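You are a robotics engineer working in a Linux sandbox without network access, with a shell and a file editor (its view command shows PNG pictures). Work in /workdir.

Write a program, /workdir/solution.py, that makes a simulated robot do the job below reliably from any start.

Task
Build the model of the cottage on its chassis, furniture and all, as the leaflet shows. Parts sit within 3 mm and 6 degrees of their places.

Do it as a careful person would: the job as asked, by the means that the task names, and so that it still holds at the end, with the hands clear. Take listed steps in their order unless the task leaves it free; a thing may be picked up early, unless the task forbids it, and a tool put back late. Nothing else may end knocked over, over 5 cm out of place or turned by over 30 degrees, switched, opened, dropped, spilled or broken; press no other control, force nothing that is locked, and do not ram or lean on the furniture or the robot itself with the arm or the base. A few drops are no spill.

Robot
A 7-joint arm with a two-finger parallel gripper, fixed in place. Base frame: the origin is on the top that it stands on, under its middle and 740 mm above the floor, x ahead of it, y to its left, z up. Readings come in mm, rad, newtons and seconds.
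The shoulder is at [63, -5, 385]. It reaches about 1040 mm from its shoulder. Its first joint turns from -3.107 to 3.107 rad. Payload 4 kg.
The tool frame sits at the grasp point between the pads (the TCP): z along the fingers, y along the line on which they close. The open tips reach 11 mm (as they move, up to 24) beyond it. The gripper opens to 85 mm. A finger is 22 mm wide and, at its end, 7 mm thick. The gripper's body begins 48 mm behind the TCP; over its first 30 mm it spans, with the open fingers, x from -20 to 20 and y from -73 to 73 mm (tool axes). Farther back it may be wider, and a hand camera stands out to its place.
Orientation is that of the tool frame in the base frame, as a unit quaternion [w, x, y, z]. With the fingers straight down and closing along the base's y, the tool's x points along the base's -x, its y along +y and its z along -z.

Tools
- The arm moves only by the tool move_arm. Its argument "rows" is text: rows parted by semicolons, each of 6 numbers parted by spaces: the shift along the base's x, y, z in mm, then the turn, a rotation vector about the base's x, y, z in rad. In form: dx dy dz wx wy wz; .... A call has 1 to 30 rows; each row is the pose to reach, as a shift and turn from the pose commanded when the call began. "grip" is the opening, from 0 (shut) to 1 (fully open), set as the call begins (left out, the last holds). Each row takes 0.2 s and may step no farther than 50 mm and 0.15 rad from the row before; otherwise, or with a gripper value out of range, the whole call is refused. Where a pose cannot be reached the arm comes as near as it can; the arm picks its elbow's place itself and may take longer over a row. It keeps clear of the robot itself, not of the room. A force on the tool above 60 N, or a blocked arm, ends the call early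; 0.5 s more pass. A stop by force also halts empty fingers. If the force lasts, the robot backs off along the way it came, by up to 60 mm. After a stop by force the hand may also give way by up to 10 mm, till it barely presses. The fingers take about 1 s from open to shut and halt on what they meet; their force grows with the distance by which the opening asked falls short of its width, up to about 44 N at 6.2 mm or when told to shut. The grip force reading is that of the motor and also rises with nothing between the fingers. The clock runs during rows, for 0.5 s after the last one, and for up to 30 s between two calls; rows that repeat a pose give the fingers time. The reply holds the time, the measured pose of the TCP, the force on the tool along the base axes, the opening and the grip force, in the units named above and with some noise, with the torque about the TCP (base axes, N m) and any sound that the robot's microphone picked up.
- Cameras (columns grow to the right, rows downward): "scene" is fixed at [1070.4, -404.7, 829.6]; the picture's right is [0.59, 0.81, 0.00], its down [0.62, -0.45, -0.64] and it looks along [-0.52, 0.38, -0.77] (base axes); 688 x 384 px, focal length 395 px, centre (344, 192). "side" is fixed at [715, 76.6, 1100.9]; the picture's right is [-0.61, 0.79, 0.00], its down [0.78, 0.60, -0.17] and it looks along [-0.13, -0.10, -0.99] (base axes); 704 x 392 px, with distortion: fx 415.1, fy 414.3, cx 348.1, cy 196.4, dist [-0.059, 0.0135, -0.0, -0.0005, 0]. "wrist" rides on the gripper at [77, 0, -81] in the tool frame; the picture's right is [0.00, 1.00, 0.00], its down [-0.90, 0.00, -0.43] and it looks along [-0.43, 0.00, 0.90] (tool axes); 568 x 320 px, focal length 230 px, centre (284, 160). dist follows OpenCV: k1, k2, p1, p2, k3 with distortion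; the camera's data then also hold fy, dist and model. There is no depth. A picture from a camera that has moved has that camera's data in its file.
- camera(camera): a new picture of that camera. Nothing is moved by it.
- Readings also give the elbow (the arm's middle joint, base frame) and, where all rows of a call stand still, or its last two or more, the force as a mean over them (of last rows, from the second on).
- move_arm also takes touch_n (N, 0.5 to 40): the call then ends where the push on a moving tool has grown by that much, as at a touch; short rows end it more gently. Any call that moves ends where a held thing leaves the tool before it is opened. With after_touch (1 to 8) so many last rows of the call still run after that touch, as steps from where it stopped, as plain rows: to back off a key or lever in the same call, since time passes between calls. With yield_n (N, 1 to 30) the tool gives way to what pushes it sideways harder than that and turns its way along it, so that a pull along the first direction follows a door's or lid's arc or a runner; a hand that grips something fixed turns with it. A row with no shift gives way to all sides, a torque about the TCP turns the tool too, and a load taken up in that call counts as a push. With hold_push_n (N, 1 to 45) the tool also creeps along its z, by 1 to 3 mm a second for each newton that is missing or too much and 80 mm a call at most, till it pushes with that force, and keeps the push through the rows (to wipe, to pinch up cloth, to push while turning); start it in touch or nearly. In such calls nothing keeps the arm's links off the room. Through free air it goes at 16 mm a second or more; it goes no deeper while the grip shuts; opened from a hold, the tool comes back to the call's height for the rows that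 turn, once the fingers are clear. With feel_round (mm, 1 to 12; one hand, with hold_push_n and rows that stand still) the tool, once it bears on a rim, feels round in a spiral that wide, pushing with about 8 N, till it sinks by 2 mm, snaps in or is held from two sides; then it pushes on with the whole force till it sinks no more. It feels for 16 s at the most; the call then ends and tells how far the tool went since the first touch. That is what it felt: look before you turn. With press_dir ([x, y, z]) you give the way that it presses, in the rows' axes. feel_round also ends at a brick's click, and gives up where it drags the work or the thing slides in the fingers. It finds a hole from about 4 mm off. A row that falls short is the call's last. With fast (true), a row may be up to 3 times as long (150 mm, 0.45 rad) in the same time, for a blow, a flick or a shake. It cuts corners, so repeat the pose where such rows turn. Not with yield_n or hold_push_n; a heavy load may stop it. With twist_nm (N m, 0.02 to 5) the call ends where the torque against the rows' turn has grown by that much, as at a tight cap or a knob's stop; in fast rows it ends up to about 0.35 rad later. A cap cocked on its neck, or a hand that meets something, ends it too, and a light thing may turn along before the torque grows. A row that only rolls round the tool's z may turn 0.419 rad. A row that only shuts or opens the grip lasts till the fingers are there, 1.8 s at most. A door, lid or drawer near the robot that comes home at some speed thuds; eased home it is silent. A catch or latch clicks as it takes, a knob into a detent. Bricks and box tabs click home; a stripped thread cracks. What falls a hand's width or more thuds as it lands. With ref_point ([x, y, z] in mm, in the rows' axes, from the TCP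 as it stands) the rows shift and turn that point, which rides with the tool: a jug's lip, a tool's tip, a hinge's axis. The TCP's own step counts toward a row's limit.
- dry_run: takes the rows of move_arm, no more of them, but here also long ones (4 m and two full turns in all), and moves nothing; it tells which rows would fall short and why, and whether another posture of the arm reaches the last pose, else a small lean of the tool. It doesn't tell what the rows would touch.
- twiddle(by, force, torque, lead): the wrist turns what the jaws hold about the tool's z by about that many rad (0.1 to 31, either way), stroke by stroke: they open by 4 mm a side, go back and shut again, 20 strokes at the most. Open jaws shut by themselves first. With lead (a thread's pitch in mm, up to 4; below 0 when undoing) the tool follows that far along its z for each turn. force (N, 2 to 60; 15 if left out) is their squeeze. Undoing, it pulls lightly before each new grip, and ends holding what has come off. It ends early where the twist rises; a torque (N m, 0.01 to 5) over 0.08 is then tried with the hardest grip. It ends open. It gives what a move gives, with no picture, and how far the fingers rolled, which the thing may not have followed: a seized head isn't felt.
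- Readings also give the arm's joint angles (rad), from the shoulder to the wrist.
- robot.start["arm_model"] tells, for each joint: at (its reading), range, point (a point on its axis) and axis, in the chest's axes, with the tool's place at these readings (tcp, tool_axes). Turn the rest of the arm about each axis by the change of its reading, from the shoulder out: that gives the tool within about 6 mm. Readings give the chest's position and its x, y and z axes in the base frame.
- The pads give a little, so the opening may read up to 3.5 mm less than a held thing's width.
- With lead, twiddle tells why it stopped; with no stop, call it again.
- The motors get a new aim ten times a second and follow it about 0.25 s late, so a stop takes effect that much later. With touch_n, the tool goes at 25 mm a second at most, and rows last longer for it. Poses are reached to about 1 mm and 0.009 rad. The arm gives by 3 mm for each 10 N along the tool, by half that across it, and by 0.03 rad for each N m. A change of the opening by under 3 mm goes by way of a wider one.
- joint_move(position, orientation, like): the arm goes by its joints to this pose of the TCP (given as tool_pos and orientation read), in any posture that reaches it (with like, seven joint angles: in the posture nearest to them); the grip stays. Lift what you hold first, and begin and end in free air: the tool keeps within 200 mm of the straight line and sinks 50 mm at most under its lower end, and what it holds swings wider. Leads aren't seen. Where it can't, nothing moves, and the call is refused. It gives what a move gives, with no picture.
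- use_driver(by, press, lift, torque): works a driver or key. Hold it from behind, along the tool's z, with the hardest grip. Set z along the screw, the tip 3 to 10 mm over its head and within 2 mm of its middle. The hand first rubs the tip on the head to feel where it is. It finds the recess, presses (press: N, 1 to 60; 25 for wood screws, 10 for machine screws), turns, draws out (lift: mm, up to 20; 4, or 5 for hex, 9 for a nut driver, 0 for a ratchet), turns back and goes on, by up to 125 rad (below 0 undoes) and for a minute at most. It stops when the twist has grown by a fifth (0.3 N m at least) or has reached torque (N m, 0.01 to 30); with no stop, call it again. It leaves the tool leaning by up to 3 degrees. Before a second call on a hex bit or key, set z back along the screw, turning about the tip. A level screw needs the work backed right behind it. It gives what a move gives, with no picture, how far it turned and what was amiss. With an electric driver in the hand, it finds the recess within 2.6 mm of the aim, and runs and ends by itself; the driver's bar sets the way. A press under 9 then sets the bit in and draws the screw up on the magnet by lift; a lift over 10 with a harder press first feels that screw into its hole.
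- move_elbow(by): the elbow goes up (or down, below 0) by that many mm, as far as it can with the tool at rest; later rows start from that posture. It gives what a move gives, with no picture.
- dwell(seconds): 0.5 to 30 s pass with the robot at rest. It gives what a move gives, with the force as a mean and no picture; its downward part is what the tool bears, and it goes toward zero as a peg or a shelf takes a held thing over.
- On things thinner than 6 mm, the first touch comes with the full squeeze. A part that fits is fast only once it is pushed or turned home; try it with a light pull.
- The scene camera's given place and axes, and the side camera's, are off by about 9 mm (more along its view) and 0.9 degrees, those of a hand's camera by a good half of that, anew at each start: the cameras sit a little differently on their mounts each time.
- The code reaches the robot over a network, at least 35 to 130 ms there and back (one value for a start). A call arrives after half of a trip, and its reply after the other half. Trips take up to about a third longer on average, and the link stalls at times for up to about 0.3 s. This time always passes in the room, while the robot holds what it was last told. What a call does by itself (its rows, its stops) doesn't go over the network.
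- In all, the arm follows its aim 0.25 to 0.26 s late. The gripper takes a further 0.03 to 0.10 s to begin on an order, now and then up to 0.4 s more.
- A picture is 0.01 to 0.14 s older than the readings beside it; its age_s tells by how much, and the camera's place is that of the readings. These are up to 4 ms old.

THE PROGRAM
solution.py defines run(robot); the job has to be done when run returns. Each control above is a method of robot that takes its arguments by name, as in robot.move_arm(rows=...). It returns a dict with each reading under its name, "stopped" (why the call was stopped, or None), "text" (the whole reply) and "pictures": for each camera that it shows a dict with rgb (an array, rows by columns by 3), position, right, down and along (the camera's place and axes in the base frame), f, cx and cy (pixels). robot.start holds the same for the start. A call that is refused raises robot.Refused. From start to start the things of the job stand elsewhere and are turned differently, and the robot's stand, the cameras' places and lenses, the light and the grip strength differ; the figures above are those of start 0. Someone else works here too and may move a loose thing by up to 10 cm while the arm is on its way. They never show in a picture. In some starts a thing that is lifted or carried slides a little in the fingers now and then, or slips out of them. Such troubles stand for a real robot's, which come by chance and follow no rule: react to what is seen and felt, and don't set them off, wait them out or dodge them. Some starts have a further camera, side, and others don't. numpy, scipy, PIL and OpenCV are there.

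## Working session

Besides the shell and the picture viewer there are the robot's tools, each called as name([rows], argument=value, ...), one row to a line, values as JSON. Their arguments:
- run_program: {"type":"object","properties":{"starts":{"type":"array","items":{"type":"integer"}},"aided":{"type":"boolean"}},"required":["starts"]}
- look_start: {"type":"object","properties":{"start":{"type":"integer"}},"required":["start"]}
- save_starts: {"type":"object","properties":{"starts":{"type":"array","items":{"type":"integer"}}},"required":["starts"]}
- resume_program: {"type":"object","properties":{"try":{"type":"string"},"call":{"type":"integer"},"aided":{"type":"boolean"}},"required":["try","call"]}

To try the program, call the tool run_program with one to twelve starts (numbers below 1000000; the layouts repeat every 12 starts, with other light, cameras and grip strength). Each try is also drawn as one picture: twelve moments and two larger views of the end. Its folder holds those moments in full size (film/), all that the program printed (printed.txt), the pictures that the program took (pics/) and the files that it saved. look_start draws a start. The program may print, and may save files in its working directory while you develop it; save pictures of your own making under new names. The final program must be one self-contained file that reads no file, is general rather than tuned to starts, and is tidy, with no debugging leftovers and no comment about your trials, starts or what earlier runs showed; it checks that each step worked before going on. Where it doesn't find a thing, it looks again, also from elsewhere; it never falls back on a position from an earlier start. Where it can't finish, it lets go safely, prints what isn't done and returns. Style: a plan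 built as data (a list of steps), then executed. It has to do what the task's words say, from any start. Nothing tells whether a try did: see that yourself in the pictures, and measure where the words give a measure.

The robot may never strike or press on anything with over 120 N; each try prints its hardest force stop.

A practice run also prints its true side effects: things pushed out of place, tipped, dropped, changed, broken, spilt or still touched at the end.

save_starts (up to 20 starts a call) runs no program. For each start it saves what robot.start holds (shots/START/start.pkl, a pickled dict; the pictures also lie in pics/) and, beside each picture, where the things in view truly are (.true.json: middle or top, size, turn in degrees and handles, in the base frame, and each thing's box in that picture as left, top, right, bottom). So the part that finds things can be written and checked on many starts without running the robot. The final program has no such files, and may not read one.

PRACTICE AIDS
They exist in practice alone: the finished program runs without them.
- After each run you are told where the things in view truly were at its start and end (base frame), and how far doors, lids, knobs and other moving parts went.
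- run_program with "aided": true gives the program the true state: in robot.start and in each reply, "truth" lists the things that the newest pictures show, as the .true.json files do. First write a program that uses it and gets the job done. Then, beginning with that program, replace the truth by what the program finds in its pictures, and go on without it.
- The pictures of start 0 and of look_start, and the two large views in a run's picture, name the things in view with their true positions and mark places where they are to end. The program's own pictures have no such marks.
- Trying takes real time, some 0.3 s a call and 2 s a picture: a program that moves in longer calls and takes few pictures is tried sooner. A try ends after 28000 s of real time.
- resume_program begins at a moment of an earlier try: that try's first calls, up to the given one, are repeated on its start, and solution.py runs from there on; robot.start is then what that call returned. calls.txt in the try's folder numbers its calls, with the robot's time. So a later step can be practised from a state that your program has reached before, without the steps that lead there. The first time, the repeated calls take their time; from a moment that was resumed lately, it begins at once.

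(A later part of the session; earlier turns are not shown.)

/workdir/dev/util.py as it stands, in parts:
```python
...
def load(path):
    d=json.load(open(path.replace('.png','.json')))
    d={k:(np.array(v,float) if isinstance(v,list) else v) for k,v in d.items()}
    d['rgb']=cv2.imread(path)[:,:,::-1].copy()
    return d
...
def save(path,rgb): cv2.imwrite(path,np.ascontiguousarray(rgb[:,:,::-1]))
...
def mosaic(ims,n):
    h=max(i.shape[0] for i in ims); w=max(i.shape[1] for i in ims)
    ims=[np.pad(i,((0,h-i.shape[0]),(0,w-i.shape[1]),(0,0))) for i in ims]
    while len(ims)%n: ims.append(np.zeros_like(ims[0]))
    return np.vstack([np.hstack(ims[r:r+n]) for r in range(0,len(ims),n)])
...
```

View /tmp/a.png

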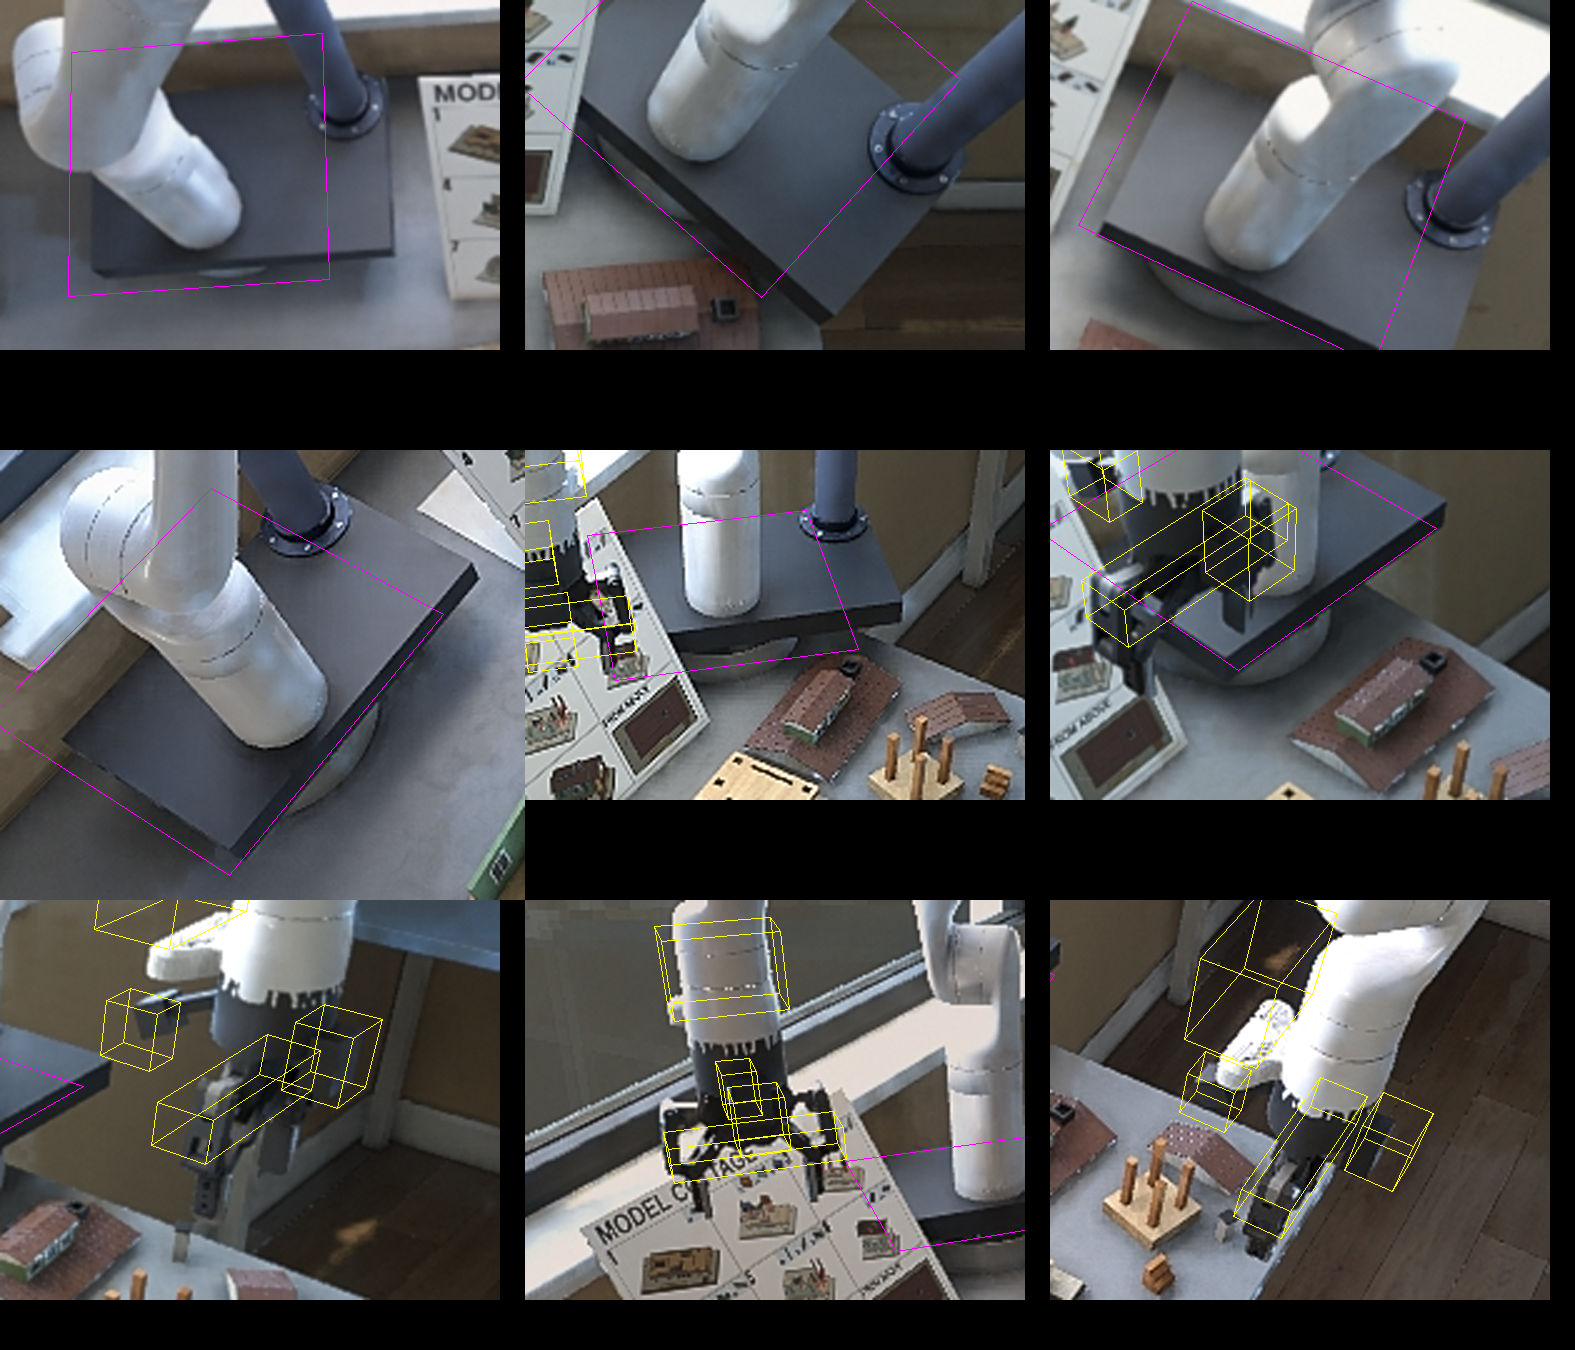

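```bash
cd /workdir; ls; cat src/s1_math.py src/s2_shapes.py
```

```text
dev
pics
runs
shots
solution.py
src
start0
import itertools
from dataclasses import dataclass, field

import cv2
import numpy as np
from scipy.ndimage import maximum_filter
from scipy.spatial import ConvexHull
from scipy.spatial.transform import Rotation


class Trouble(Exception):
    """A step did not work out; the message says how."""


# ---------------------------------------------------------------- poses (4 x 4, mm)

def pose(xyz=(0, 0, 0), rot=None):
    T = np.eye(4)
    T[:3, 3] = xyz
    if rot is not None:
        T[:3, :3] = rot
    return T


def rotation(vector):
    return cv2.Rodrigues(np.asarray(vector, float))[0]


def rotvec(R):
    return Rotation.from_matrix(R[:3, :3]).as_rotvec()


def about(axis, degrees):
    return rotation(np.eye(3)["xyz".index(axis)] * np.radians(degrees))


def flat(x, y, z=0.0, yaw=0.0):
    return pose((x, y, z), about("z", yaw))


def inverse(T):
    return pose(-T[:3, :3].T @ T[:3, 3], T[:3, :3].T)


def apply(T, points):
    return np.asarray(points, float) @ T[:3, :3].T + T[:3, 3]


def shifted(T, by):
    return pose(T[:3, 3] + by, T[:3, :3])


def raised(T, by):
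    return shifted(T, (0, 0, by))


def at_height(T, z):
    return raised(T, z - T[2, 3])


def nudge(six):
    return pose(six[:3], rotation(six[3:]))


def yaw_of(T):
    return np.degrees(np.arctan2(T[1, 0], T[0, 0]))


def wrap(degrees):
    return (degrees + 180) % 360 - 180


def gap(A, B):
    """Distance (mm) and angle (degrees) between two poses."""
    return np.linalg.norm(A[:3, 3] - B[:3, 3]), np.degrees(np.linalg.norm(rotvec(A[:3, :3] @ B[:3, :3].T)))


def unit(v):
    return v / (np.linalg.norm(v, axis=-1, keepdims=True) + 1e-12)


# ---------------------------------------------------------------- shapes: unions of convex solids

class Solid:
    """A convex outline in (y, z), anticlockwise, drawn out along x; faces may have paints of their own."""

    def __init__(self, x, outline, paint, **faces):
        outline = np.array(outline, float)
        n = len(outline)
        self.corners = np.array([[end, y, z] for end in x for y, z in outline])
        along = unit(np.roll(outline, -1, 0) - outline)
        self.normals = np.vstack([np.c_[np.zeros(n), along[:, 1], -along[:, 0]], [[-1, 0, 0], [1, 0, 0]]])
        self.offsets = np.r_[(self.normals[:n] * self.corners[:n]).sum(1), -x[0], x[1]]
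        self.edges = [e for i in range(n) for e in ((i, (i + 1) % n), (n + i, n + (i + 1) % n), (i, n + i))]
        sides = {"top": (0, 0, 1), "front": (0, -1, 0), "back": (0, 1, 0)}
        self.paints = [next((faces[k] for k, d in sides.items() if k in faces and normal @ d > 0.7), paint)
                       for normal in self.normals]


def box(x, y, z, paint="other", **faces):
    x, y = [(-v, v) if np.isscalar(v) else v for v in (x, y)]
    return Solid(x, [(y[0], z[0]), (y[1], z[0]), (y[1], z[1]), (y[0], z[1])], paint, **faces)


def gable(x, half, foot, eave, ridge):
    outline = [(-half, foot), (half, foot), (half, eave), (0, ridge), (-half, eave)]
    return Solid(x, outline, "other", top="tile")


class Shape:
    def __init__(self, *solids, spacing=4.0):
        self.solids = solids
        self.spacing = spacing
        width = max(len(s.offsets) for s in solids)
        picks = [np.minimum(np.arange(width), len(s.offsets) - 1) for s in solids]
        self.normals = np.array([s.normals[k] for s, k in zip(solids, picks)])
        self.offsets = np.array([s.offsets[k] for s, k in zip(solids, picks)])
        self.paints = np.array([s.paints[i] for s, k in zip(solids, picks) for i in k] + ["outside"])
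        self.corners = np.vstack([s.corners for s in solids])
        self.low, self.high = self.corners.min(0), self.corners.max(0)
        self.middle = (self.low + self.high) / 2
        self.radius = np.linalg.norm(self.high - self.low) / 2
        first = np.cumsum([0] + [len(s.corners) for s in solids])
        ends, shares = [], []
        for base, solid in zip(first, solids):
            for i, j in solid.edges:
                count = int(np.linalg.norm(solid.corners[i] - solid.corners[j]) / spacing - 0.2)
                ends += [(base + i, base + j)] * count
                shares += [(k + 1) / (count + 1) for k in range(count)]
        self.ends, self.shares = np.array(ends), np.array(shares)[:, None]
        a, b = self.corners[self.ends[:, 0]], self.corners[self.ends[:, 1]]
        self.points, self.tangents = a + (b - a) * self.shares, unit(b - a)

    def cast(self, eye, rays):
        """Depth and face (-1 for none) that each ray from the eye meets first."""
        room = self.offsets - self.normals @ eye
        rate = (rays @ self.normals.reshape(-1, 3).T).reshape(len(rays), *room.shape)
        rate[np.abs(rate) < 1e-9] = 1e-9
        t = room / rate
        entering = np.where(rate < 0, t, -np.inf)
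        enter = entering.max(2)
        enter[(enter > np.where(rate > 0, t, np.inf).min(2)) | (enter < 0)] = np.inf
        solid = enter.argmin(1)
        rows = np.arange(len(rays))
        depth = enter[rows, solid]
        return depth, np.where(np.isfinite(depth), solid * room.shape[1] + entering[rows, solid].argmax(1), -1)

    def distance(self, points):
        """A lower bound on how far each point is outside the shape (below 0: inside)."""
        heights = (points @ self.normals.reshape(-1, 3).T).reshape(len(points), *self.offsets.shape) - self.offsets
        return heights.max(2).min(1)

    def same_face(self, a, b):
        planes = np.vstack([np.c_[self.normals.reshape(-1, 3), self.offsets.ravel() / 10], np.zeros(4)])
        return (self.paints[a] == self.paints[b]) & (np.abs(planes[a] - planes[b]).max(1) < 0.05)

    def clear_edges(self, eye, focal):
        """Which edge points the eye sees as a true edge with no other edge close beside it."""
        reach = np.linalg.norm(self.points - eye, axis=1)
        rays = (self.points - eye) / reach[:, None]
        seen = np.flatnonzero(self.cast(eye, rays)[0] > reach - 0.3)
        side = unit(np.cross(self.tangents[seen], rays[seen])) / focal
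        far_a, near_a, near_b, far_b = [self.cast(eye, rays[seen] + k * side)[1] for k in (-2.2, -0.5, 0.5, 2.2)]
        return seen[~self.same_face(near_a, near_b) & self.same_face(far_a, near_a) & self.same_face(near_b, far_b)]
```

```bash
cd /workdir; cat dev/arm0.py; cat dev/shapefit.py; cat dev/util.py; ls dev runs shots shots/0 shots/0/pics
```

```text
DOWN = np.diag([-1.0, 1.0, -1.0])
MOUNT = pose((77, 0, -82), about("y", -25.45) @ about("z", 90))


def tool_pose(reply):
    w, x, y, z = reply["orientation"]
    return pose(reply["tool_pos"], Rotation.from_quat([x, y, z, w]).as_matrix())


class Arm:
    def __init__(self, robot):
        self.robot = robot
        self.reply = robot.start
        self.aim = tool_pose(robot.start)
        model = robot.start["arm_model"]
        points = np.array(model["point"]) + robot.start["chest position"]
        self.shoulder = np.r_[points[0, :2], points[1, 2]]
        self.upper = np.linalg.norm(points[3] - points[1])
        self.fore = np.linalg.norm(points[5] - points[3])
        self.hand = np.linalg.norm(np.subtract(model["tcp"], model["point"][5]))

    @property
    def now(self):
        return tool_pose(self.reply)

    def polar(self, T):
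        wrist = T[:3, 3] - self.hand * T[:3, 2] - self.shoulder
        azimuth = np.degrees(np.arctan2(wrist[1], wrist[0]))
        R = about("z", -azimuth) @ T[:3, :3]
        axis = np.cross([0, 0, -1], R[:, 2])
        lean = unit(axis) * np.arccos(np.clip(-R[2, 2], -1, 1))
        roll = wrap(180 + yaw_of(rotation(-lean) @ R @ DOWN))
        return np.array([azimuth, np.hypot(*wrist[:2]), T[2, 3], lean[0], lean[1], roll])

    def unpolar(self, v):
        R = about("z", v[0]) @ rotation([v[3], v[4], 0]) @ about("z", v[5] - 180) @ DOWN
        p = self.shoulder + about("z", v[0])[:, 0] * v[1] + self.hand * R[:, 2]
        return pose((p[0], p[1], v[2]), R)

    def reaches(self, T):
        d = np.linalg.norm(T[:3, 3] - self.hand * T[:3, 2] - self.shoulder)
        return 258 < d < 720 and abs(self.polar(T)[5]) < 165

    def swing(self, A, B):
        a, b = self.polar(A), self.polar(B)
        fine = [self.unpolar(a + (b - a) * t) for t in np.linspace(0, 1, 21)]
        worst = np.max([gap(p, q) for p, q in zip(fine, fine[1:])], axis=0) * 20
        n = int(np.ceil(max(worst[0] / 40, worst[1] / 7.5, 1)))
        return [self.unpolar(a + (b - a) * t) for t in np.arange(1, n + 1) / n]

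    def line(self, A, B, step=40.0):
        mm, degrees = gap(A, B)
        n = int(np.ceil(max(mm / step, degrees / 7.5, 1)))
        turn = rotvec(B[:3, :3] @ A[:3, :3].T)
        return [pose(A[:3, 3] + (B[:3, 3] - A[:3, 3]) * t, rotation(turn * t) @ A[:3, :3]) for t in np.arange(1, n + 1) / n]

    def rows(self, poses):
        return ";".join(" ".join(f"{v:.5f}" for v in np.r_[T[:3, 3] - self.aim[:3, 3], rotvec(T[:3, :3] @ self.aim[:3, :3].T)]) for T in poses)

    def follow(self, poses, **options):
        for i in range(0, len(poses), 24):
            part = poses[i:i + 24]
            self.reply = self.robot.move_arm(rows=self.rows(part), **options)
            self.aim = part[-1]
            if self.reply["stopped"] or "out of reach" in self.reply["text"]:
                print('SHORT', self.reply['text'])
                self.aim = self.now
                return False
        return True

    def travel(self, T, safe):
        a = at_height(self.aim, max(safe, self.aim[2, 3])); b = at_height(T, max(safe, T[2, 3]))
        return self.follow(self.line(self.aim, a) + self.swing(a, b) + self.line(b, T) + [T] * 2)

    def err(self, T):
        n = self.now
        return np.r_[n[:3, 3] - T[:3, 3], 1000 * rotvec(n[:3, :3] @ T[:3, :3].T)]

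import pickle
LOG = []
def snap(arm, tag, cam='wrist'):
    r = arm.robot.camera(camera=cam); c = r['pictures'][cam]
    LOG.append(dict(c, tag=tag, cam=cam, tool_pos=np.array(arm.reply['tool_pos']), orientation=arm.reply['orientation'], grip=arm.reply['grip_width'], truth=r.get('truth')))
    pickle.dump(LOG, open('log.pkl', 'wb'))
def view(arm, tag, target, yaw, tilt, dist, safe=180):
    R = about('z', yaw) @ about('y', -tilt) @ DOWN
    T = pose(np.array(target) - R @ MOUNT[:3, 2] * dist - R @ MOUNT[:3, 3], R)
    if not arm.reaches(T): print('skip', tag, yaw); return
    arm.travel(T, safe); snap(arm, tag)
    print(tag, yaw, np.round(arm.err(T), 1), arm.reply['joint angles'], np.round(arm.polar(T)[[0,1,5]]))
import sys; sys.path.insert(0,'/workdir/dev')
exec(open('/workdir/src/s1_math.py').read()); exec(open('/workdir/src/s2_shapes.py').read())
import pickle
from scipy.optimize import least_squares
from util import save, up, mosaic
np.set_printoptions(suppress=True,linewidth=200)
MOUNT = pose((77, 0, -82), about("y", -25.45) @ about("z", 90))
def tool_pose(reply):
    w, x, y, z = reply["orientation"]
    return pose(reply["tool_pos"], Rotation.from_quat([x, y, z, w]).as_matrix())
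class V:
    def __init__(s,l):
        s.l=l; s.tool=tool_pose(l); s.mount=MOUNT; s.f=l['f']; s.c=np.array([l['cx'],l['cy']]); s.lin=((l['rgb']/255.)**2.2).astype(np.float32)
    @property
    def T(s): return s.tool@s.mount
    def px(s,P,T=None):
        q=apply(inverse(s.T if T is None else T),P); return q[...,:2]/q[...,2:]*s.f+s.c
def match(v,shape,T,r,others=()):
    eye=apply(inverse(T),v.T[:3,3]); k=shape.clear_edges(eye,v.f)
    P=apply(T,shape.points[k]); D=shape.tangents[k]@T[:3,:3].T
    uv=v.px(P); t=v.px(P+D*shape.spacing/2)-uv; n=unit(np.c_[-t[:,1],t[:,0]])
    ok=(uv>5).all(1)&(uv<[563,315]).all(1)&~((uv[:,1]>200)&(np.abs(uv[:,0]-284)>66))&(np.linalg.norm(t,axis=1)>.8)
    for sh,To in others:
        e=apply(inverse(To),v.T[:3,3]); d=apply(inverse(To),P)-e; L=np.linalg.norm(d,axis=1); ok&=sh.cast(e,d/L[:,None])[0]>L-1
    k,uv,t,n=k[ok],uv[ok],t[ok],n[ok]
    if not len(k): return k,uv,n,np.zeros(0)
    s=np.arange(-r-1.5,r+1.51,.25); q=uv[:,None]+s[None,:,None]*n[:,None]-.5
    pr=sum(cv2.remap(v.lin,(q+e*t[:,None]).astype(np.float32),None,cv2.INTER_LINEAR) for e in (-.7,-.35,0,.35,.7))/5
    d=np.linalg.norm(pr[:,6:]-pr[:,:-6],axis=2); lev=np.linalg.norm(pr[:,6:]+pr[:,:-6],axis=2)/2+.03; s=s[3:-3]
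    pk=np.zeros_like(d,bool); pk[:,1:-1]=(d[:,1:-1]>=d[:,2:])&(d[:,1:-1]>d[:,:-2])
    sc=np.where(pk,np.minimum(d/lev,.6)*np.exp(-.5*(s/(r*.8))**2),0); j=sc.argmax(1); i=np.arange(len(j))
    w=np.clip(d-.7*d[i,j][:,None],0,None)*(np.abs(s[None]-s[j][:,None])<1.1); off=(w*s).sum(1)/(w.sum(1)+1e-9)
    st=np.where(pk[i,j],(d/lev)[i,j],0)
    return k,uv+off[:,None]*n,n,np.clip((st-.08)/.25,0,1)
def shapefit(build,par,groups,free=None,sched=(5,3,2,1.5,1.5),cal=False,zfree=False,show=None,K=4,geo_from=1):
    """groups: list of [x,y,yaw,(z)],views"""
    names=[k for k in par if free is None or k in free]; par=dict(par); p0=np.array([par[k] for k in names],float); p=p0.copy()
    poses=np.array([list(g[0])+[0]*(4-len(g[0])) for g in groups],float); m=np.zeros((len(groups),6))
    for it,r in enumerate(sched):
        sh=build(**{**par,**dict(zip(names,p))})
        M=[[match(v,sh,flat(x,y,z,a),r) for v in g[1]] for (x,y,a,z),g in zip(poses,groups)]
        ng=len(groups); z0=poses[:,3].copy()
        def res(x):
            ps=x[:4*ng].reshape(-1,4); mm=x[4*ng:10*ng].reshape(-1,6); pp=x[10*ng:]
            C=np.vstack([s.corners for s in build(solids=True,**{**par,**dict(zip(names,pp))})]); P=C[sh.ends[:,0]]*(1-sh.shares)+C[sh.ends[:,1]]*sh.shares
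            out=[]
            for (xx,yy,a,z),g,Ms,mi in zip(ps,groups,M,mm):
                for v,(k,q,n,w) in zip(g[1],Ms): out.append(((v.px(apply(flat(xx,yy,z,a),P[k]),v.T@nudge(mi*[1,1,1,.01,.01,.01]))-q)*n).sum(1)*w)
            return np.concatenate(out+[(pp-p0)*(.05 if it>=geo_from else 50),(ps[:,3]-z0)*(.01 if zfree else 1000),mm.ravel()*(.02 if cal else 100)])
        x=least_squares(res,np.r_[poses.ravel(),m.ravel()*0,p],loss='cauchy',f_scale=r/4,max_nfev=25).x
        poses=x[:4*ng].reshape(-1,4); p=x[10*ng:]; e=res(x); poses[:,3]=poses[:,3] if zfree else z0
        if cal:
            for g,mi in zip(groups,x[4*ng:10*ng].reshape(-1,6)):
                for v in g[1]: v.mount=v.mount@nudge(mi*[1,1,1,.01,.01,.01])
    print('poses',np.round(poses,2).tolist(),'med',np.round(np.median(np.abs(e[e!=0])),3),len(e)); print({k:round(float(v),1) for k,v in zip(names,p)})
    sh=build(**{**par,**dict(zip(names,p))}); ims=[]
    for (x,y,a,z),g in zip(poses,groups):
        for v in g[1]:
            T=flat(x,y,z,a); c=v.px(apply(T,sh.corners)); lo=np.clip(c.min(0)-6,0,None).astype(int); hi=np.minimum(c.max(0)+6,[568,320]).astype(int)
            if (hi-lo).min()<10: continue
            kk=(show or 300)/(hi-lo).max(); im=up(v.l['rgb'][lo[1]:hi[1],lo[0]:hi[0]],kk)
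            eye=apply(inverse(T),v.T[:3,3]); L=np.linalg.norm(sh.points-eye,axis=1); vis=sh.cast(eye,(sh.points-eye)/L[:,None])[0]>L-.3
            for u in (v.px(apply(T,sh.points[vis]))-lo)*kk: cv2.circle(im,tuple(u.astype(int)),1,(255,0,255),-1)
            ims.append(im)
    return poses,ims
def S(f):
    def b(solids=False,**k):
        s=f(**k); return s if solids else Shape(*s,spacing=3)
    return b
def pockets():
    P=[((0,48),150,6),((0,-48),130,6),((-92,0),6,60),((-24,0),6,40),((92,0),6,50),((152,0),6,56),((-59,0),48,38),((54,30),46,20),((15,-32),58,18),((35,-21),18,40)]+[((x,y),10,10) for x in (110,152) for y in (-46,46)]
    return [box((x-w/2-.3,x+w/2+.3),(y-h/2-.3,y+h/2+.3),(46,46.02),'hole') for (x,y),w,h in P]
A=[V(l) for l in pickle.load(open('/workdir/runs/006_start2/log.pkl','rb'))]
B=[V(l) for l in pickle.load(open('/workdir/runs/008_start3/log.pkl','rb'))]
import os
if os.path.exists('/workdir/dev/mounts.pkl'):
    ma,mb=pickle.load(open('/workdir/dev/mounts.pkl','rb'))
    for v in A: v.mount=ma
    for v in B: v.mount=mb
import numpy as np, cv2, json, pickle, glob, os
def load(path):
    d=json.load(open(path.replace('.png','.json')))
    d={k:(np.array(v,float) if isinstance(v,list) else v) for k,v in d.items()}
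    d['rgb']=cv2.imread(path)[:,:,::-1].copy()
    return d
def Rc(c): 
    R=np.array([c['right'],c['down'],c['along']],float)
    u,s,v=np.linalg.svd(R); return u@v
def proj(c,P):
    P=np.asarray(P,float); q=(P-c['position'])@Rc(c).T
    x=q[...,0]/q[...,2]; y=q[...,1]/q[...,2]
    if 'dist' in c:
        k1,k2,p1,p2,k3=c['dist']; r=x*x+y*y; s=1+k1*r+k2*r*r+k3*r**3
        x,y=x*s+2*p1*x*y+p2*(r+2*x*x), y*s+p1*(r+2*y*y)+2*p2*x*y
    return np.stack([c['cx']+c['f']*x,c['cy']+c.get('fy',c['f'])*y],-1)
def ray(c,uv):
    uv=np.asarray(uv,float)
    x=(uv[...,0]-c['cx'])/c['f']; y=(uv[...,1]-c['cy'])/c.get('fy',c['f'])
    if 'dist' in c:
        k1,k2,p1,p2,k3=c['dist']; x0,y0=x,y
        for _ in range(8):
            r=x*x+y*y; s=1+k1*r+k2*r*r+k3*r**3
            x,y=(x0-2*p1*x*y-p2*(r+2*x*x))/s,(y0-p1*(r+2*y*y)-2*p2*x*y)/s
    return np.stack([x,y,np.ones_like(x)],-1)@Rc(c)
def onz(c,uv,z):
    d=ray(c,uv); t=(z-c['position'][2])/d[...,2]
    return c['position']+d*t[...,None]
def tri(cs,uvs):
    A=np.zeros((3,3));b=np.zeros(3)
    for c,uv in zip(cs,uvs):
        d=ray(c,uv); d/=np.linalg.norm(d); M=np.eye(3)-np.outer(d,d); A+=M; b+=M@c['position']
    return np.linalg.solve(A,b)
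def save(path,rgb): cv2.imwrite(path,np.ascontiguousarray(rgb[:,:,::-1]))
def up(im,k): return cv2.resize(im,None,fx=k,fy=k,interpolation=cv2.INTER_CUBIC)
def mosaic(ims,n):
    h=max(i.shape[0] for i in ims); w=max(i.shape[1] for i in ims)
    ims=[np.pad(i,((0,h-i.shape[0]),(0,w-i.shape[1]),(0,0))) for i in ims]
    while len(ims)%n: ims.append(np.zeros_like(ims[0]))
    return np.vstack([np.hstack(ims[r:r+n]) for r in range(0,len(ims),n)])
def Rz(a):
    c,s=np.cos(np.radians(a)),np.sin(np.radians(a)); return np.array([[c,-s,0],[s,c,0],[0,0,1]])
def rect(c,o,yaw,z,xr,yr,k,grid=10,axes=None):
    xs=np.arange(xr[0],xr[1],1/k); ys=np.arange(yr[1],yr[0],-1/k)
    X,Y=np.meshgrid(xs,ys)
    L=np.stack([X,Y,0*X+z],-1) if axes is None else np.stack([X,0*X+z,Y],-1) if axes=='xz' else np.stack([0*X+z,X,Y],-1)
    P=L@Rz(yaw).T+[o[0],o[1],0]
    uv=(proj(c,P)-0.5).astype(np.float32)
    im=cv2.remap(c['rgb'],uv[...,0],uv[...,1],cv2.INTER_CUBIC)
    if grid:
        for x in range(int(np.ceil(xr[0]/grid))*grid,int(xr[1]),grid):
            u=int((x-xr[0])*k); im[::4,u]=(0,255,255); cv2.putText(im,str(x),(u+1,10),0,.33,(255,255,0))
        for y in range(int(np.ceil(yr[0]/grid))*grid,int(yr[1]),grid):
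            v=min(int((yr[1]-y)*k),im.shape[0]-1); im[v,::4]=(0,255,255); cv2.putText(im,str(y),(1,v-1),0,.33,(255,255,0))
    return im
dev:
arm0.py
deck_cam.pkl
deck_mix.pkl
deck_tool.pkl
deckfit.py
deckfit2.py
f1.py
f2.py
f3.py
f4.py
head.py
leaf.py
mounts.pkl
shapefit.py
util.py

runs:
002_start7
003_start4
004_start4
005_start2
006_start2
007_start3
008_start3

shots:
0
1
10
11
2
3
4
5
6
7
8
9

shots/0:
pics
start.pkl

shots/0/pics:
000_scene.json
000_scene.png
000_scene.true.json
000_side.json
000_side.png
000_side.true.json
000_wrist.json
000_wrist.png
000_wrist.true.json
```

View /workdir/start0/pics/000_scene.png

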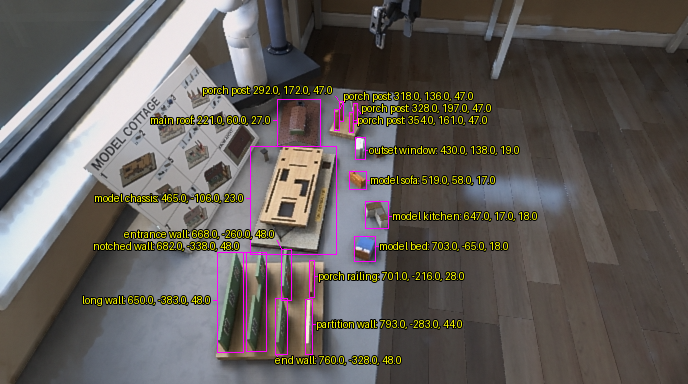

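```bash
cd /workdir; cat > dev/t0.py <<'E'
import sys; sys.path.insert(0,'/workdir/dev')
from util import *
ims=[cv2.imread(f'/workdir/shots/{i}/pics/000_scene.png')[:,:,::-1] for i in range(12)]
save('/workdir/pics/scenes.png',mosaic(ims,3))
for i in range(12):
    print(i, json.load(open(f'/workdir/shots/{i}/pics/000_scene.json')).keys() if i==0 else '')
print(open('/workdir/shots/0/pics/000_scene.true.json').read()[:3000])
E
python dev/t0.py; cat dev/f3.py; cat dev/f4.py
```

```text
0 dict_keys(['position', 'right', 'down', 'along', 'f', 'cx', 'cy', 'age_s'])
1 
2 
3 
4 
5 
6 
7 
8 
9 
10 
11 
{"time_s": 0.0, "things": [{"name": "model chassis", "centre": [465.0, -106.0, 23.0], "size": [330.0, 168.0, 46.0], "yaw": 136.0, "tilt": 0, "foot_top_z": [0.0, 46.0], "box": [250, 146, 336, 254]}, {"name": "long wall", "centre": [650.0, -383.0, 48.0], "size": [190.0, 6.0, 78.0], "yaw": 144.0, "tilt": 0, "foot_top_z": [9.0, 87.0], "box": [217, 252, 243, 352]}, {"name": "notched wall", "centre": [682.0, -338.0, 48.0], "size": [190.0, 6.0, 78.0], "yaw": 144.0, "tilt": 0, "foot_top_z": [9.0, 87.0], "box": [246, 252, 266, 351]}, {"name": "end wall", "centre": [760.0, -328.0, 48.0], "size": [89.0, 6.0, 78.0], "yaw": 144.0, "tilt": 0, "foot_top_z": [9.0, 87.0], "box": [275, 298, 287, 354]}, {"name": "entrance wall", "centre": [668.0, -260.0, 48.0], "size": [89.0, 6.0, 78.0], "yaw": 144.0, "tilt": 0, "foot_top_z": [9.0, 87.0], "box": [281, 249, 291, 300]}, {"name": "partition wall", "centre": [793.0, -283.0, 44.0], "size": [89.0, 6.0, 70.0], "yaw": 144.0, "tilt": 0, "foot_top_z": [9.0, 79.0], "box": [305, 299, 312, 354]}, {"name": "porch railing", "centre": [701.0, -216.0, 28.0], "size": [78.0, 6.0, 38.0], "yaw": 144.0, "tilt": 0, "foot_top_z": [9.0, 47.0], "box": [309, 260, 314, 297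]}, {"name": "outset window", "centre": [430.0, 138.0, 19.0], "size": [52.0, 24.0, 38.0], "yaw": -44.0, "tilt": 0, "foot_top_z": [0.0, 38.0], "box": [355, 137, 365, 159]}, {"name": "model bed", "centre": [703.0, -65.0, 18.0], "size": [48.0, 38.0, 36.0], "yaw": 121.0, "tilt": 0, "foot_top_z": [0.0, 36.0], "box": [354, 236, 375, 261]}, {"name": "model kitchen", "centre": [647.0, 17.0, 18.0], "size": [60.0, 41.0, 35.0], "yaw": 160.0, "tilt": 0, "foot_top_z": [0.0, 35.0], "box": [365, 201, 388, 228]}, {"name": "model sofa", "centre": [519.0, 58.0, 17.0], "size": [46.0, 20.0, 33.0], "yaw": -173.0, "tilt": 0, "foot_top_z": [0.0, 33.0], "box": [349, 171, 366, 189]}, {"name": "porch post", "centre": [354.0, 161.0, 47.0], "size": [10.0, 10.0, 78.0], "yaw": 125.0, "tilt": 0, "foot_top_z": [8.0, 86.0], "box": [349, 112, 353, 132]}, {"name": "porch post", "centre": [318.0, 136.0, 47.0], "size": [10.0, 10.0, 78.0], "yaw": 125.0, "tilt": 0, "foot_top_z": [8.0, 86.0], "box": [334, 109, 339, 130]}, {"name": "porch post", "centre": [328.0, 197.0, 47.0], "size": [10.0, 10.0, 78.0], "yaw": 125.0, "tilt": 0, "foot_top_z": [8.0, 86.0], "box": [353, 103, 357, 123]}, {"name": "porch post", "centre": [292.0, 172.0, 47.0], "size": [10.0, 10.0, 78.0], "yaw": 125.0, "tilt": 0, "foot_top_z": [8.0, 86.0], "box": [339, 101, 343, 121]}, {"name": "main roof", "centre": [221.0, 60.0, 27.0], "size": [200.0, 120.0, 53.0], "yaw": 143.0, "tilt": 0, "foot_top_z": [0.0, 53.0], "box": [277, 99, 320, 146]}]}
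exec(open('/workdir/dev/shapefit.py').read())
I=[]
def coarse(sh,views,c,yaws,span=10,step=2):
    best=[]
    G=[]
    for v in views:
        g=cv2.GaussianBlur(np.sqrt(v.lin),(0,0),1.0); G.append((cv2.Sobel(g,-1,1,0)/8,cv2.Sobel(g,-1,0,1)/8))
    d=np.array([(x,y,0) for x in np.arange(-span,span+.1,step) for y in np.arange(-span,span+.1,step)])
    for a in yaws:
        T=flat(c[0],c[1],0,a); sc=0
        for v,(gx,gy) in zip(views,G):
            k=sh.clear_edges(apply(inverse(T),v.T[:3,3]),v.f); P=apply(T,sh.points[k]); t=v.px(P+sh.tangents[k]@T[:3,:3].T)-v.px(P); n=unit(np.c_[-t[:,1],t[:,0]])
            uv=(v.px(P[None]+d[:,None])-.5).astype(np.float32)
            e=np.linalg.norm(cv2.remap(gx,uv,None,1)*n[None,:,:1]+cv2.remap(gy,uv,None,1)*n[None,:,1:],axis=2)
            sc=sc+np.minimum(e,.04).mean(1)
        best.append((sc.max(),*(d[sc.argmax(),:2]+c),a))
    return list(max(best)[1:])
print('steps')
steps=S(lambda l,w,y1,y2,z1,z2,z3:[box(l,w,(0,z1),'brown'),box(l,(y1,w),(z1,z2),'brown'),box(l,(y2,w),(z2,z3),'brown')])
p=dict(l=14,w=12,y1=-4,y2=4,z1=15,z2=24,z3=33)
g=[(coarse(steps(**p),V_,c,range(0,360,6)),V_) for c,V_ in [((362,262),A[30:34]),((523,56),B[27:30])]]
ps,ims=shapefit(steps,p,g,sched=(5,4,3,2,2,1.5,1.5),geo_from=0); I+=ims[2:]
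print('chimney')
ch=S(lambda s,c,z1,z2:[box(s,s,(0,z1),'gray'),box(c,c,(z1,z2),'dark')])
p=dict(s=7,c=8.5,z1=37,z2=40)
g=[(coarse(ch(**p),V_,c,range(0,90,6)),V_) for c,V_ in [((306,320),A[34:38]),((453,-337),B[30:32])]]
ps,ims=shapefit(ch,p,g,sched=(5,4,3,2,2,1.5,1.5),geo_from=0); I+=ims[2:]
print('porch roof')
pr=S(lambda l,w,f,e,r,pl,pw:[gable((-l,l),w,f,e,r),box(pl,pw,(0,f),'other')])
p=dict(l=29,w=60,f=6,e=9,r=28,pl=20,pw=40)
g=[(coarse(pr(**p),V_,c,range(0,180,4),14),V_) for c,V_ in [((243,255),A[38:41]),((416,52),B[22:27])]]
ps,ims=shapefit(pr,p,g,sched=(5,4,3,2,2,1.5,1.5),geo_from=0); I+=ims[3:]
print('roof')
rf=S(lambda l,w,f,e,r,c0,c1,cw,cz,d0,d1,dw,de,dr,sx,sw,sz,hw:[gable((-l,l),w,f,e,r),box((c0,c1),cw,(15,cz),'green'),gable((d0,d1),dw,cz,de,dr),box((sx-sw,sx+sw),sw,(20,sz),'dark'),box((sx-hw,sx+hw),hw,(sz,sz+.02),'hole')])
p=dict(l=100,w=60,f=6,e=9,r=30,c0=-70,c1=30,cw=20,cz=43,d0=-72,d1=32,dw=23,de=45,dr=53,sx=66,sw=11,sz=40,hw=7.5)
ps,ims=shapefit(rf,p,[([233,3,92],B[16:22])],sched=(7,5,4,3,2,2,1.5,1.5),geo_from=0,show=450); 
a=mosaic(I,7); b=mosaic(ims[:4]+ims[4:],4)
save('/tmp/a.png',mosaic([a,b],1)[:a.shape[0]+b.shape[0]])
exec(open('/workdir/dev/shapefit.py').read())
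I=[]
print('chimney')
ch=S(lambda s,c,z1,z2:[box(s,s,(0,z1),'gray'),box(c,c,(z1,z2),'dark')])
ps,ims=shapefit(ch,dict(s=7,c=8.5,z1=34,z2=37),[([310.78, 324.87, 31.06],A[34:38]),([441.55, -339.4, 11.79],B[30:32])],sched=(3,2,2,1.5,1.5),geo_from=0,show=200); I+=ims[3:]
print('roof')
rf=S(lambda l,w,f,e,r,c0,c1,cw,cz,d0,d1,dw,de,dr,sx,sw,sz,hw:[gable((-l,l),w,f,e,r),box((c0,c1),cw,(15,cz),'green'),gable((d0,d1),dw,cz,de,dr),box((sx-sw,sx+sw),sw,(20,sz),'dark'),box((sx-hw,sx+hw),hw,(sz,sz+.02),'hole')])
p=dict(l=100,w=60,f=6,e=9,r=28,c0=-70,c1=30,cw=20,cz=44,d0=-72,d1=32,dw=23,de=46,dr=53,sx=66,sw=11,sz=38.3,hw=7.3)
ps,ims=shapefit(rf,p,[([232.4,3.3,92.35],B[16:22])],sched=(2,2,1.5,1.5),geo_from=0)
print('posts')
po=S(lambda w,h,a,t,s:[box(w,w,(0,h),'wood')]+[box((x*a-s,x*a+s),(y*a-s,y*a+s),(h,t),'brown') for x in(-1,1) for y in (-1,1)])
ps,ims=shapefit(po,dict(w=40,h=18,a=22,t=86,s=5),[([377,-71,90],B[12:16])],sched=(5,4,3,2,2,1.5,1.5),geo_from=0,show=200); I+=ims[2:]
print('rack')
def rack(l,w,h,t,n0,n1,nz,tp,tr,x1,x2,x3,x4,cx,cy):
    return [box((cx-l,cx+l),(cy-w,cy+w),(0,h),'wood'),box(95,(79.5,85.5),(h,t),'green'),box((-95,n0),(24.5,30.5),(h,t),'green'),box((n1,95),(24.5,30.5),(h,t),'green'),box((n0,n1),(24.5,30.5),(h,nz),'green'),
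     box((x1-44.5,x1+44.5),(-30.5,-24.5),(h,t),'green'),box((x2-44.5,x2+44.5),(-30.5,-24.5),(h,t),'green'),box((x3-44.5,x3+44.5),(-85.5,-79.5),(h,tp),'cream'),box((x4-39,x4+39),(-85.5,-79.5),(h,tr),'brown')]
ps,ims=shapefit(S(rack),dict(l=115,w=108,h=18,t=87,n0=-6,n1=35,nz=55,tp=79,tr=47,x1=-57,x2=57,x3=-57,x4=57,cx=0,cy=0),[([307.5,-636,92],B[5:12])],sched=(7,5,4,3,2,2,1.5,1.5),geo_from=0,show=400); 
print('base')
ba=S(lambda x0,x1,y0,y1,h,sx,sy,sw,sh:[box((x0,x1),(y0,y1),(0,h),'gray'),box((sx-sw,sx+sw),(sy-sh,sy+sh),(h,h+.02),'hole'),box((-100,163),57,(36,46),'wood')])
ps,im2=shapefit(ba,dict(x0=-150,x1=180,y0=-92.6,y1=75.4,h=12,sx=131,sy=-72,sw=14.3,sh=12.3),[([440.12, -96.39, 137.34],A[:15]),([298.72, -331.86, 90.09],B[:5])],sched=(5,4,3,2,2,1.5,1.5),geo_from=0,show=400);
a=mosaic(I,7); b=mosaic([ims[1],ims[2],ims[5],im2[5]],4)
save('/tmp/a.png',mosaic([b,a],1)[:a.shape[0]+b.shape[0]])
```

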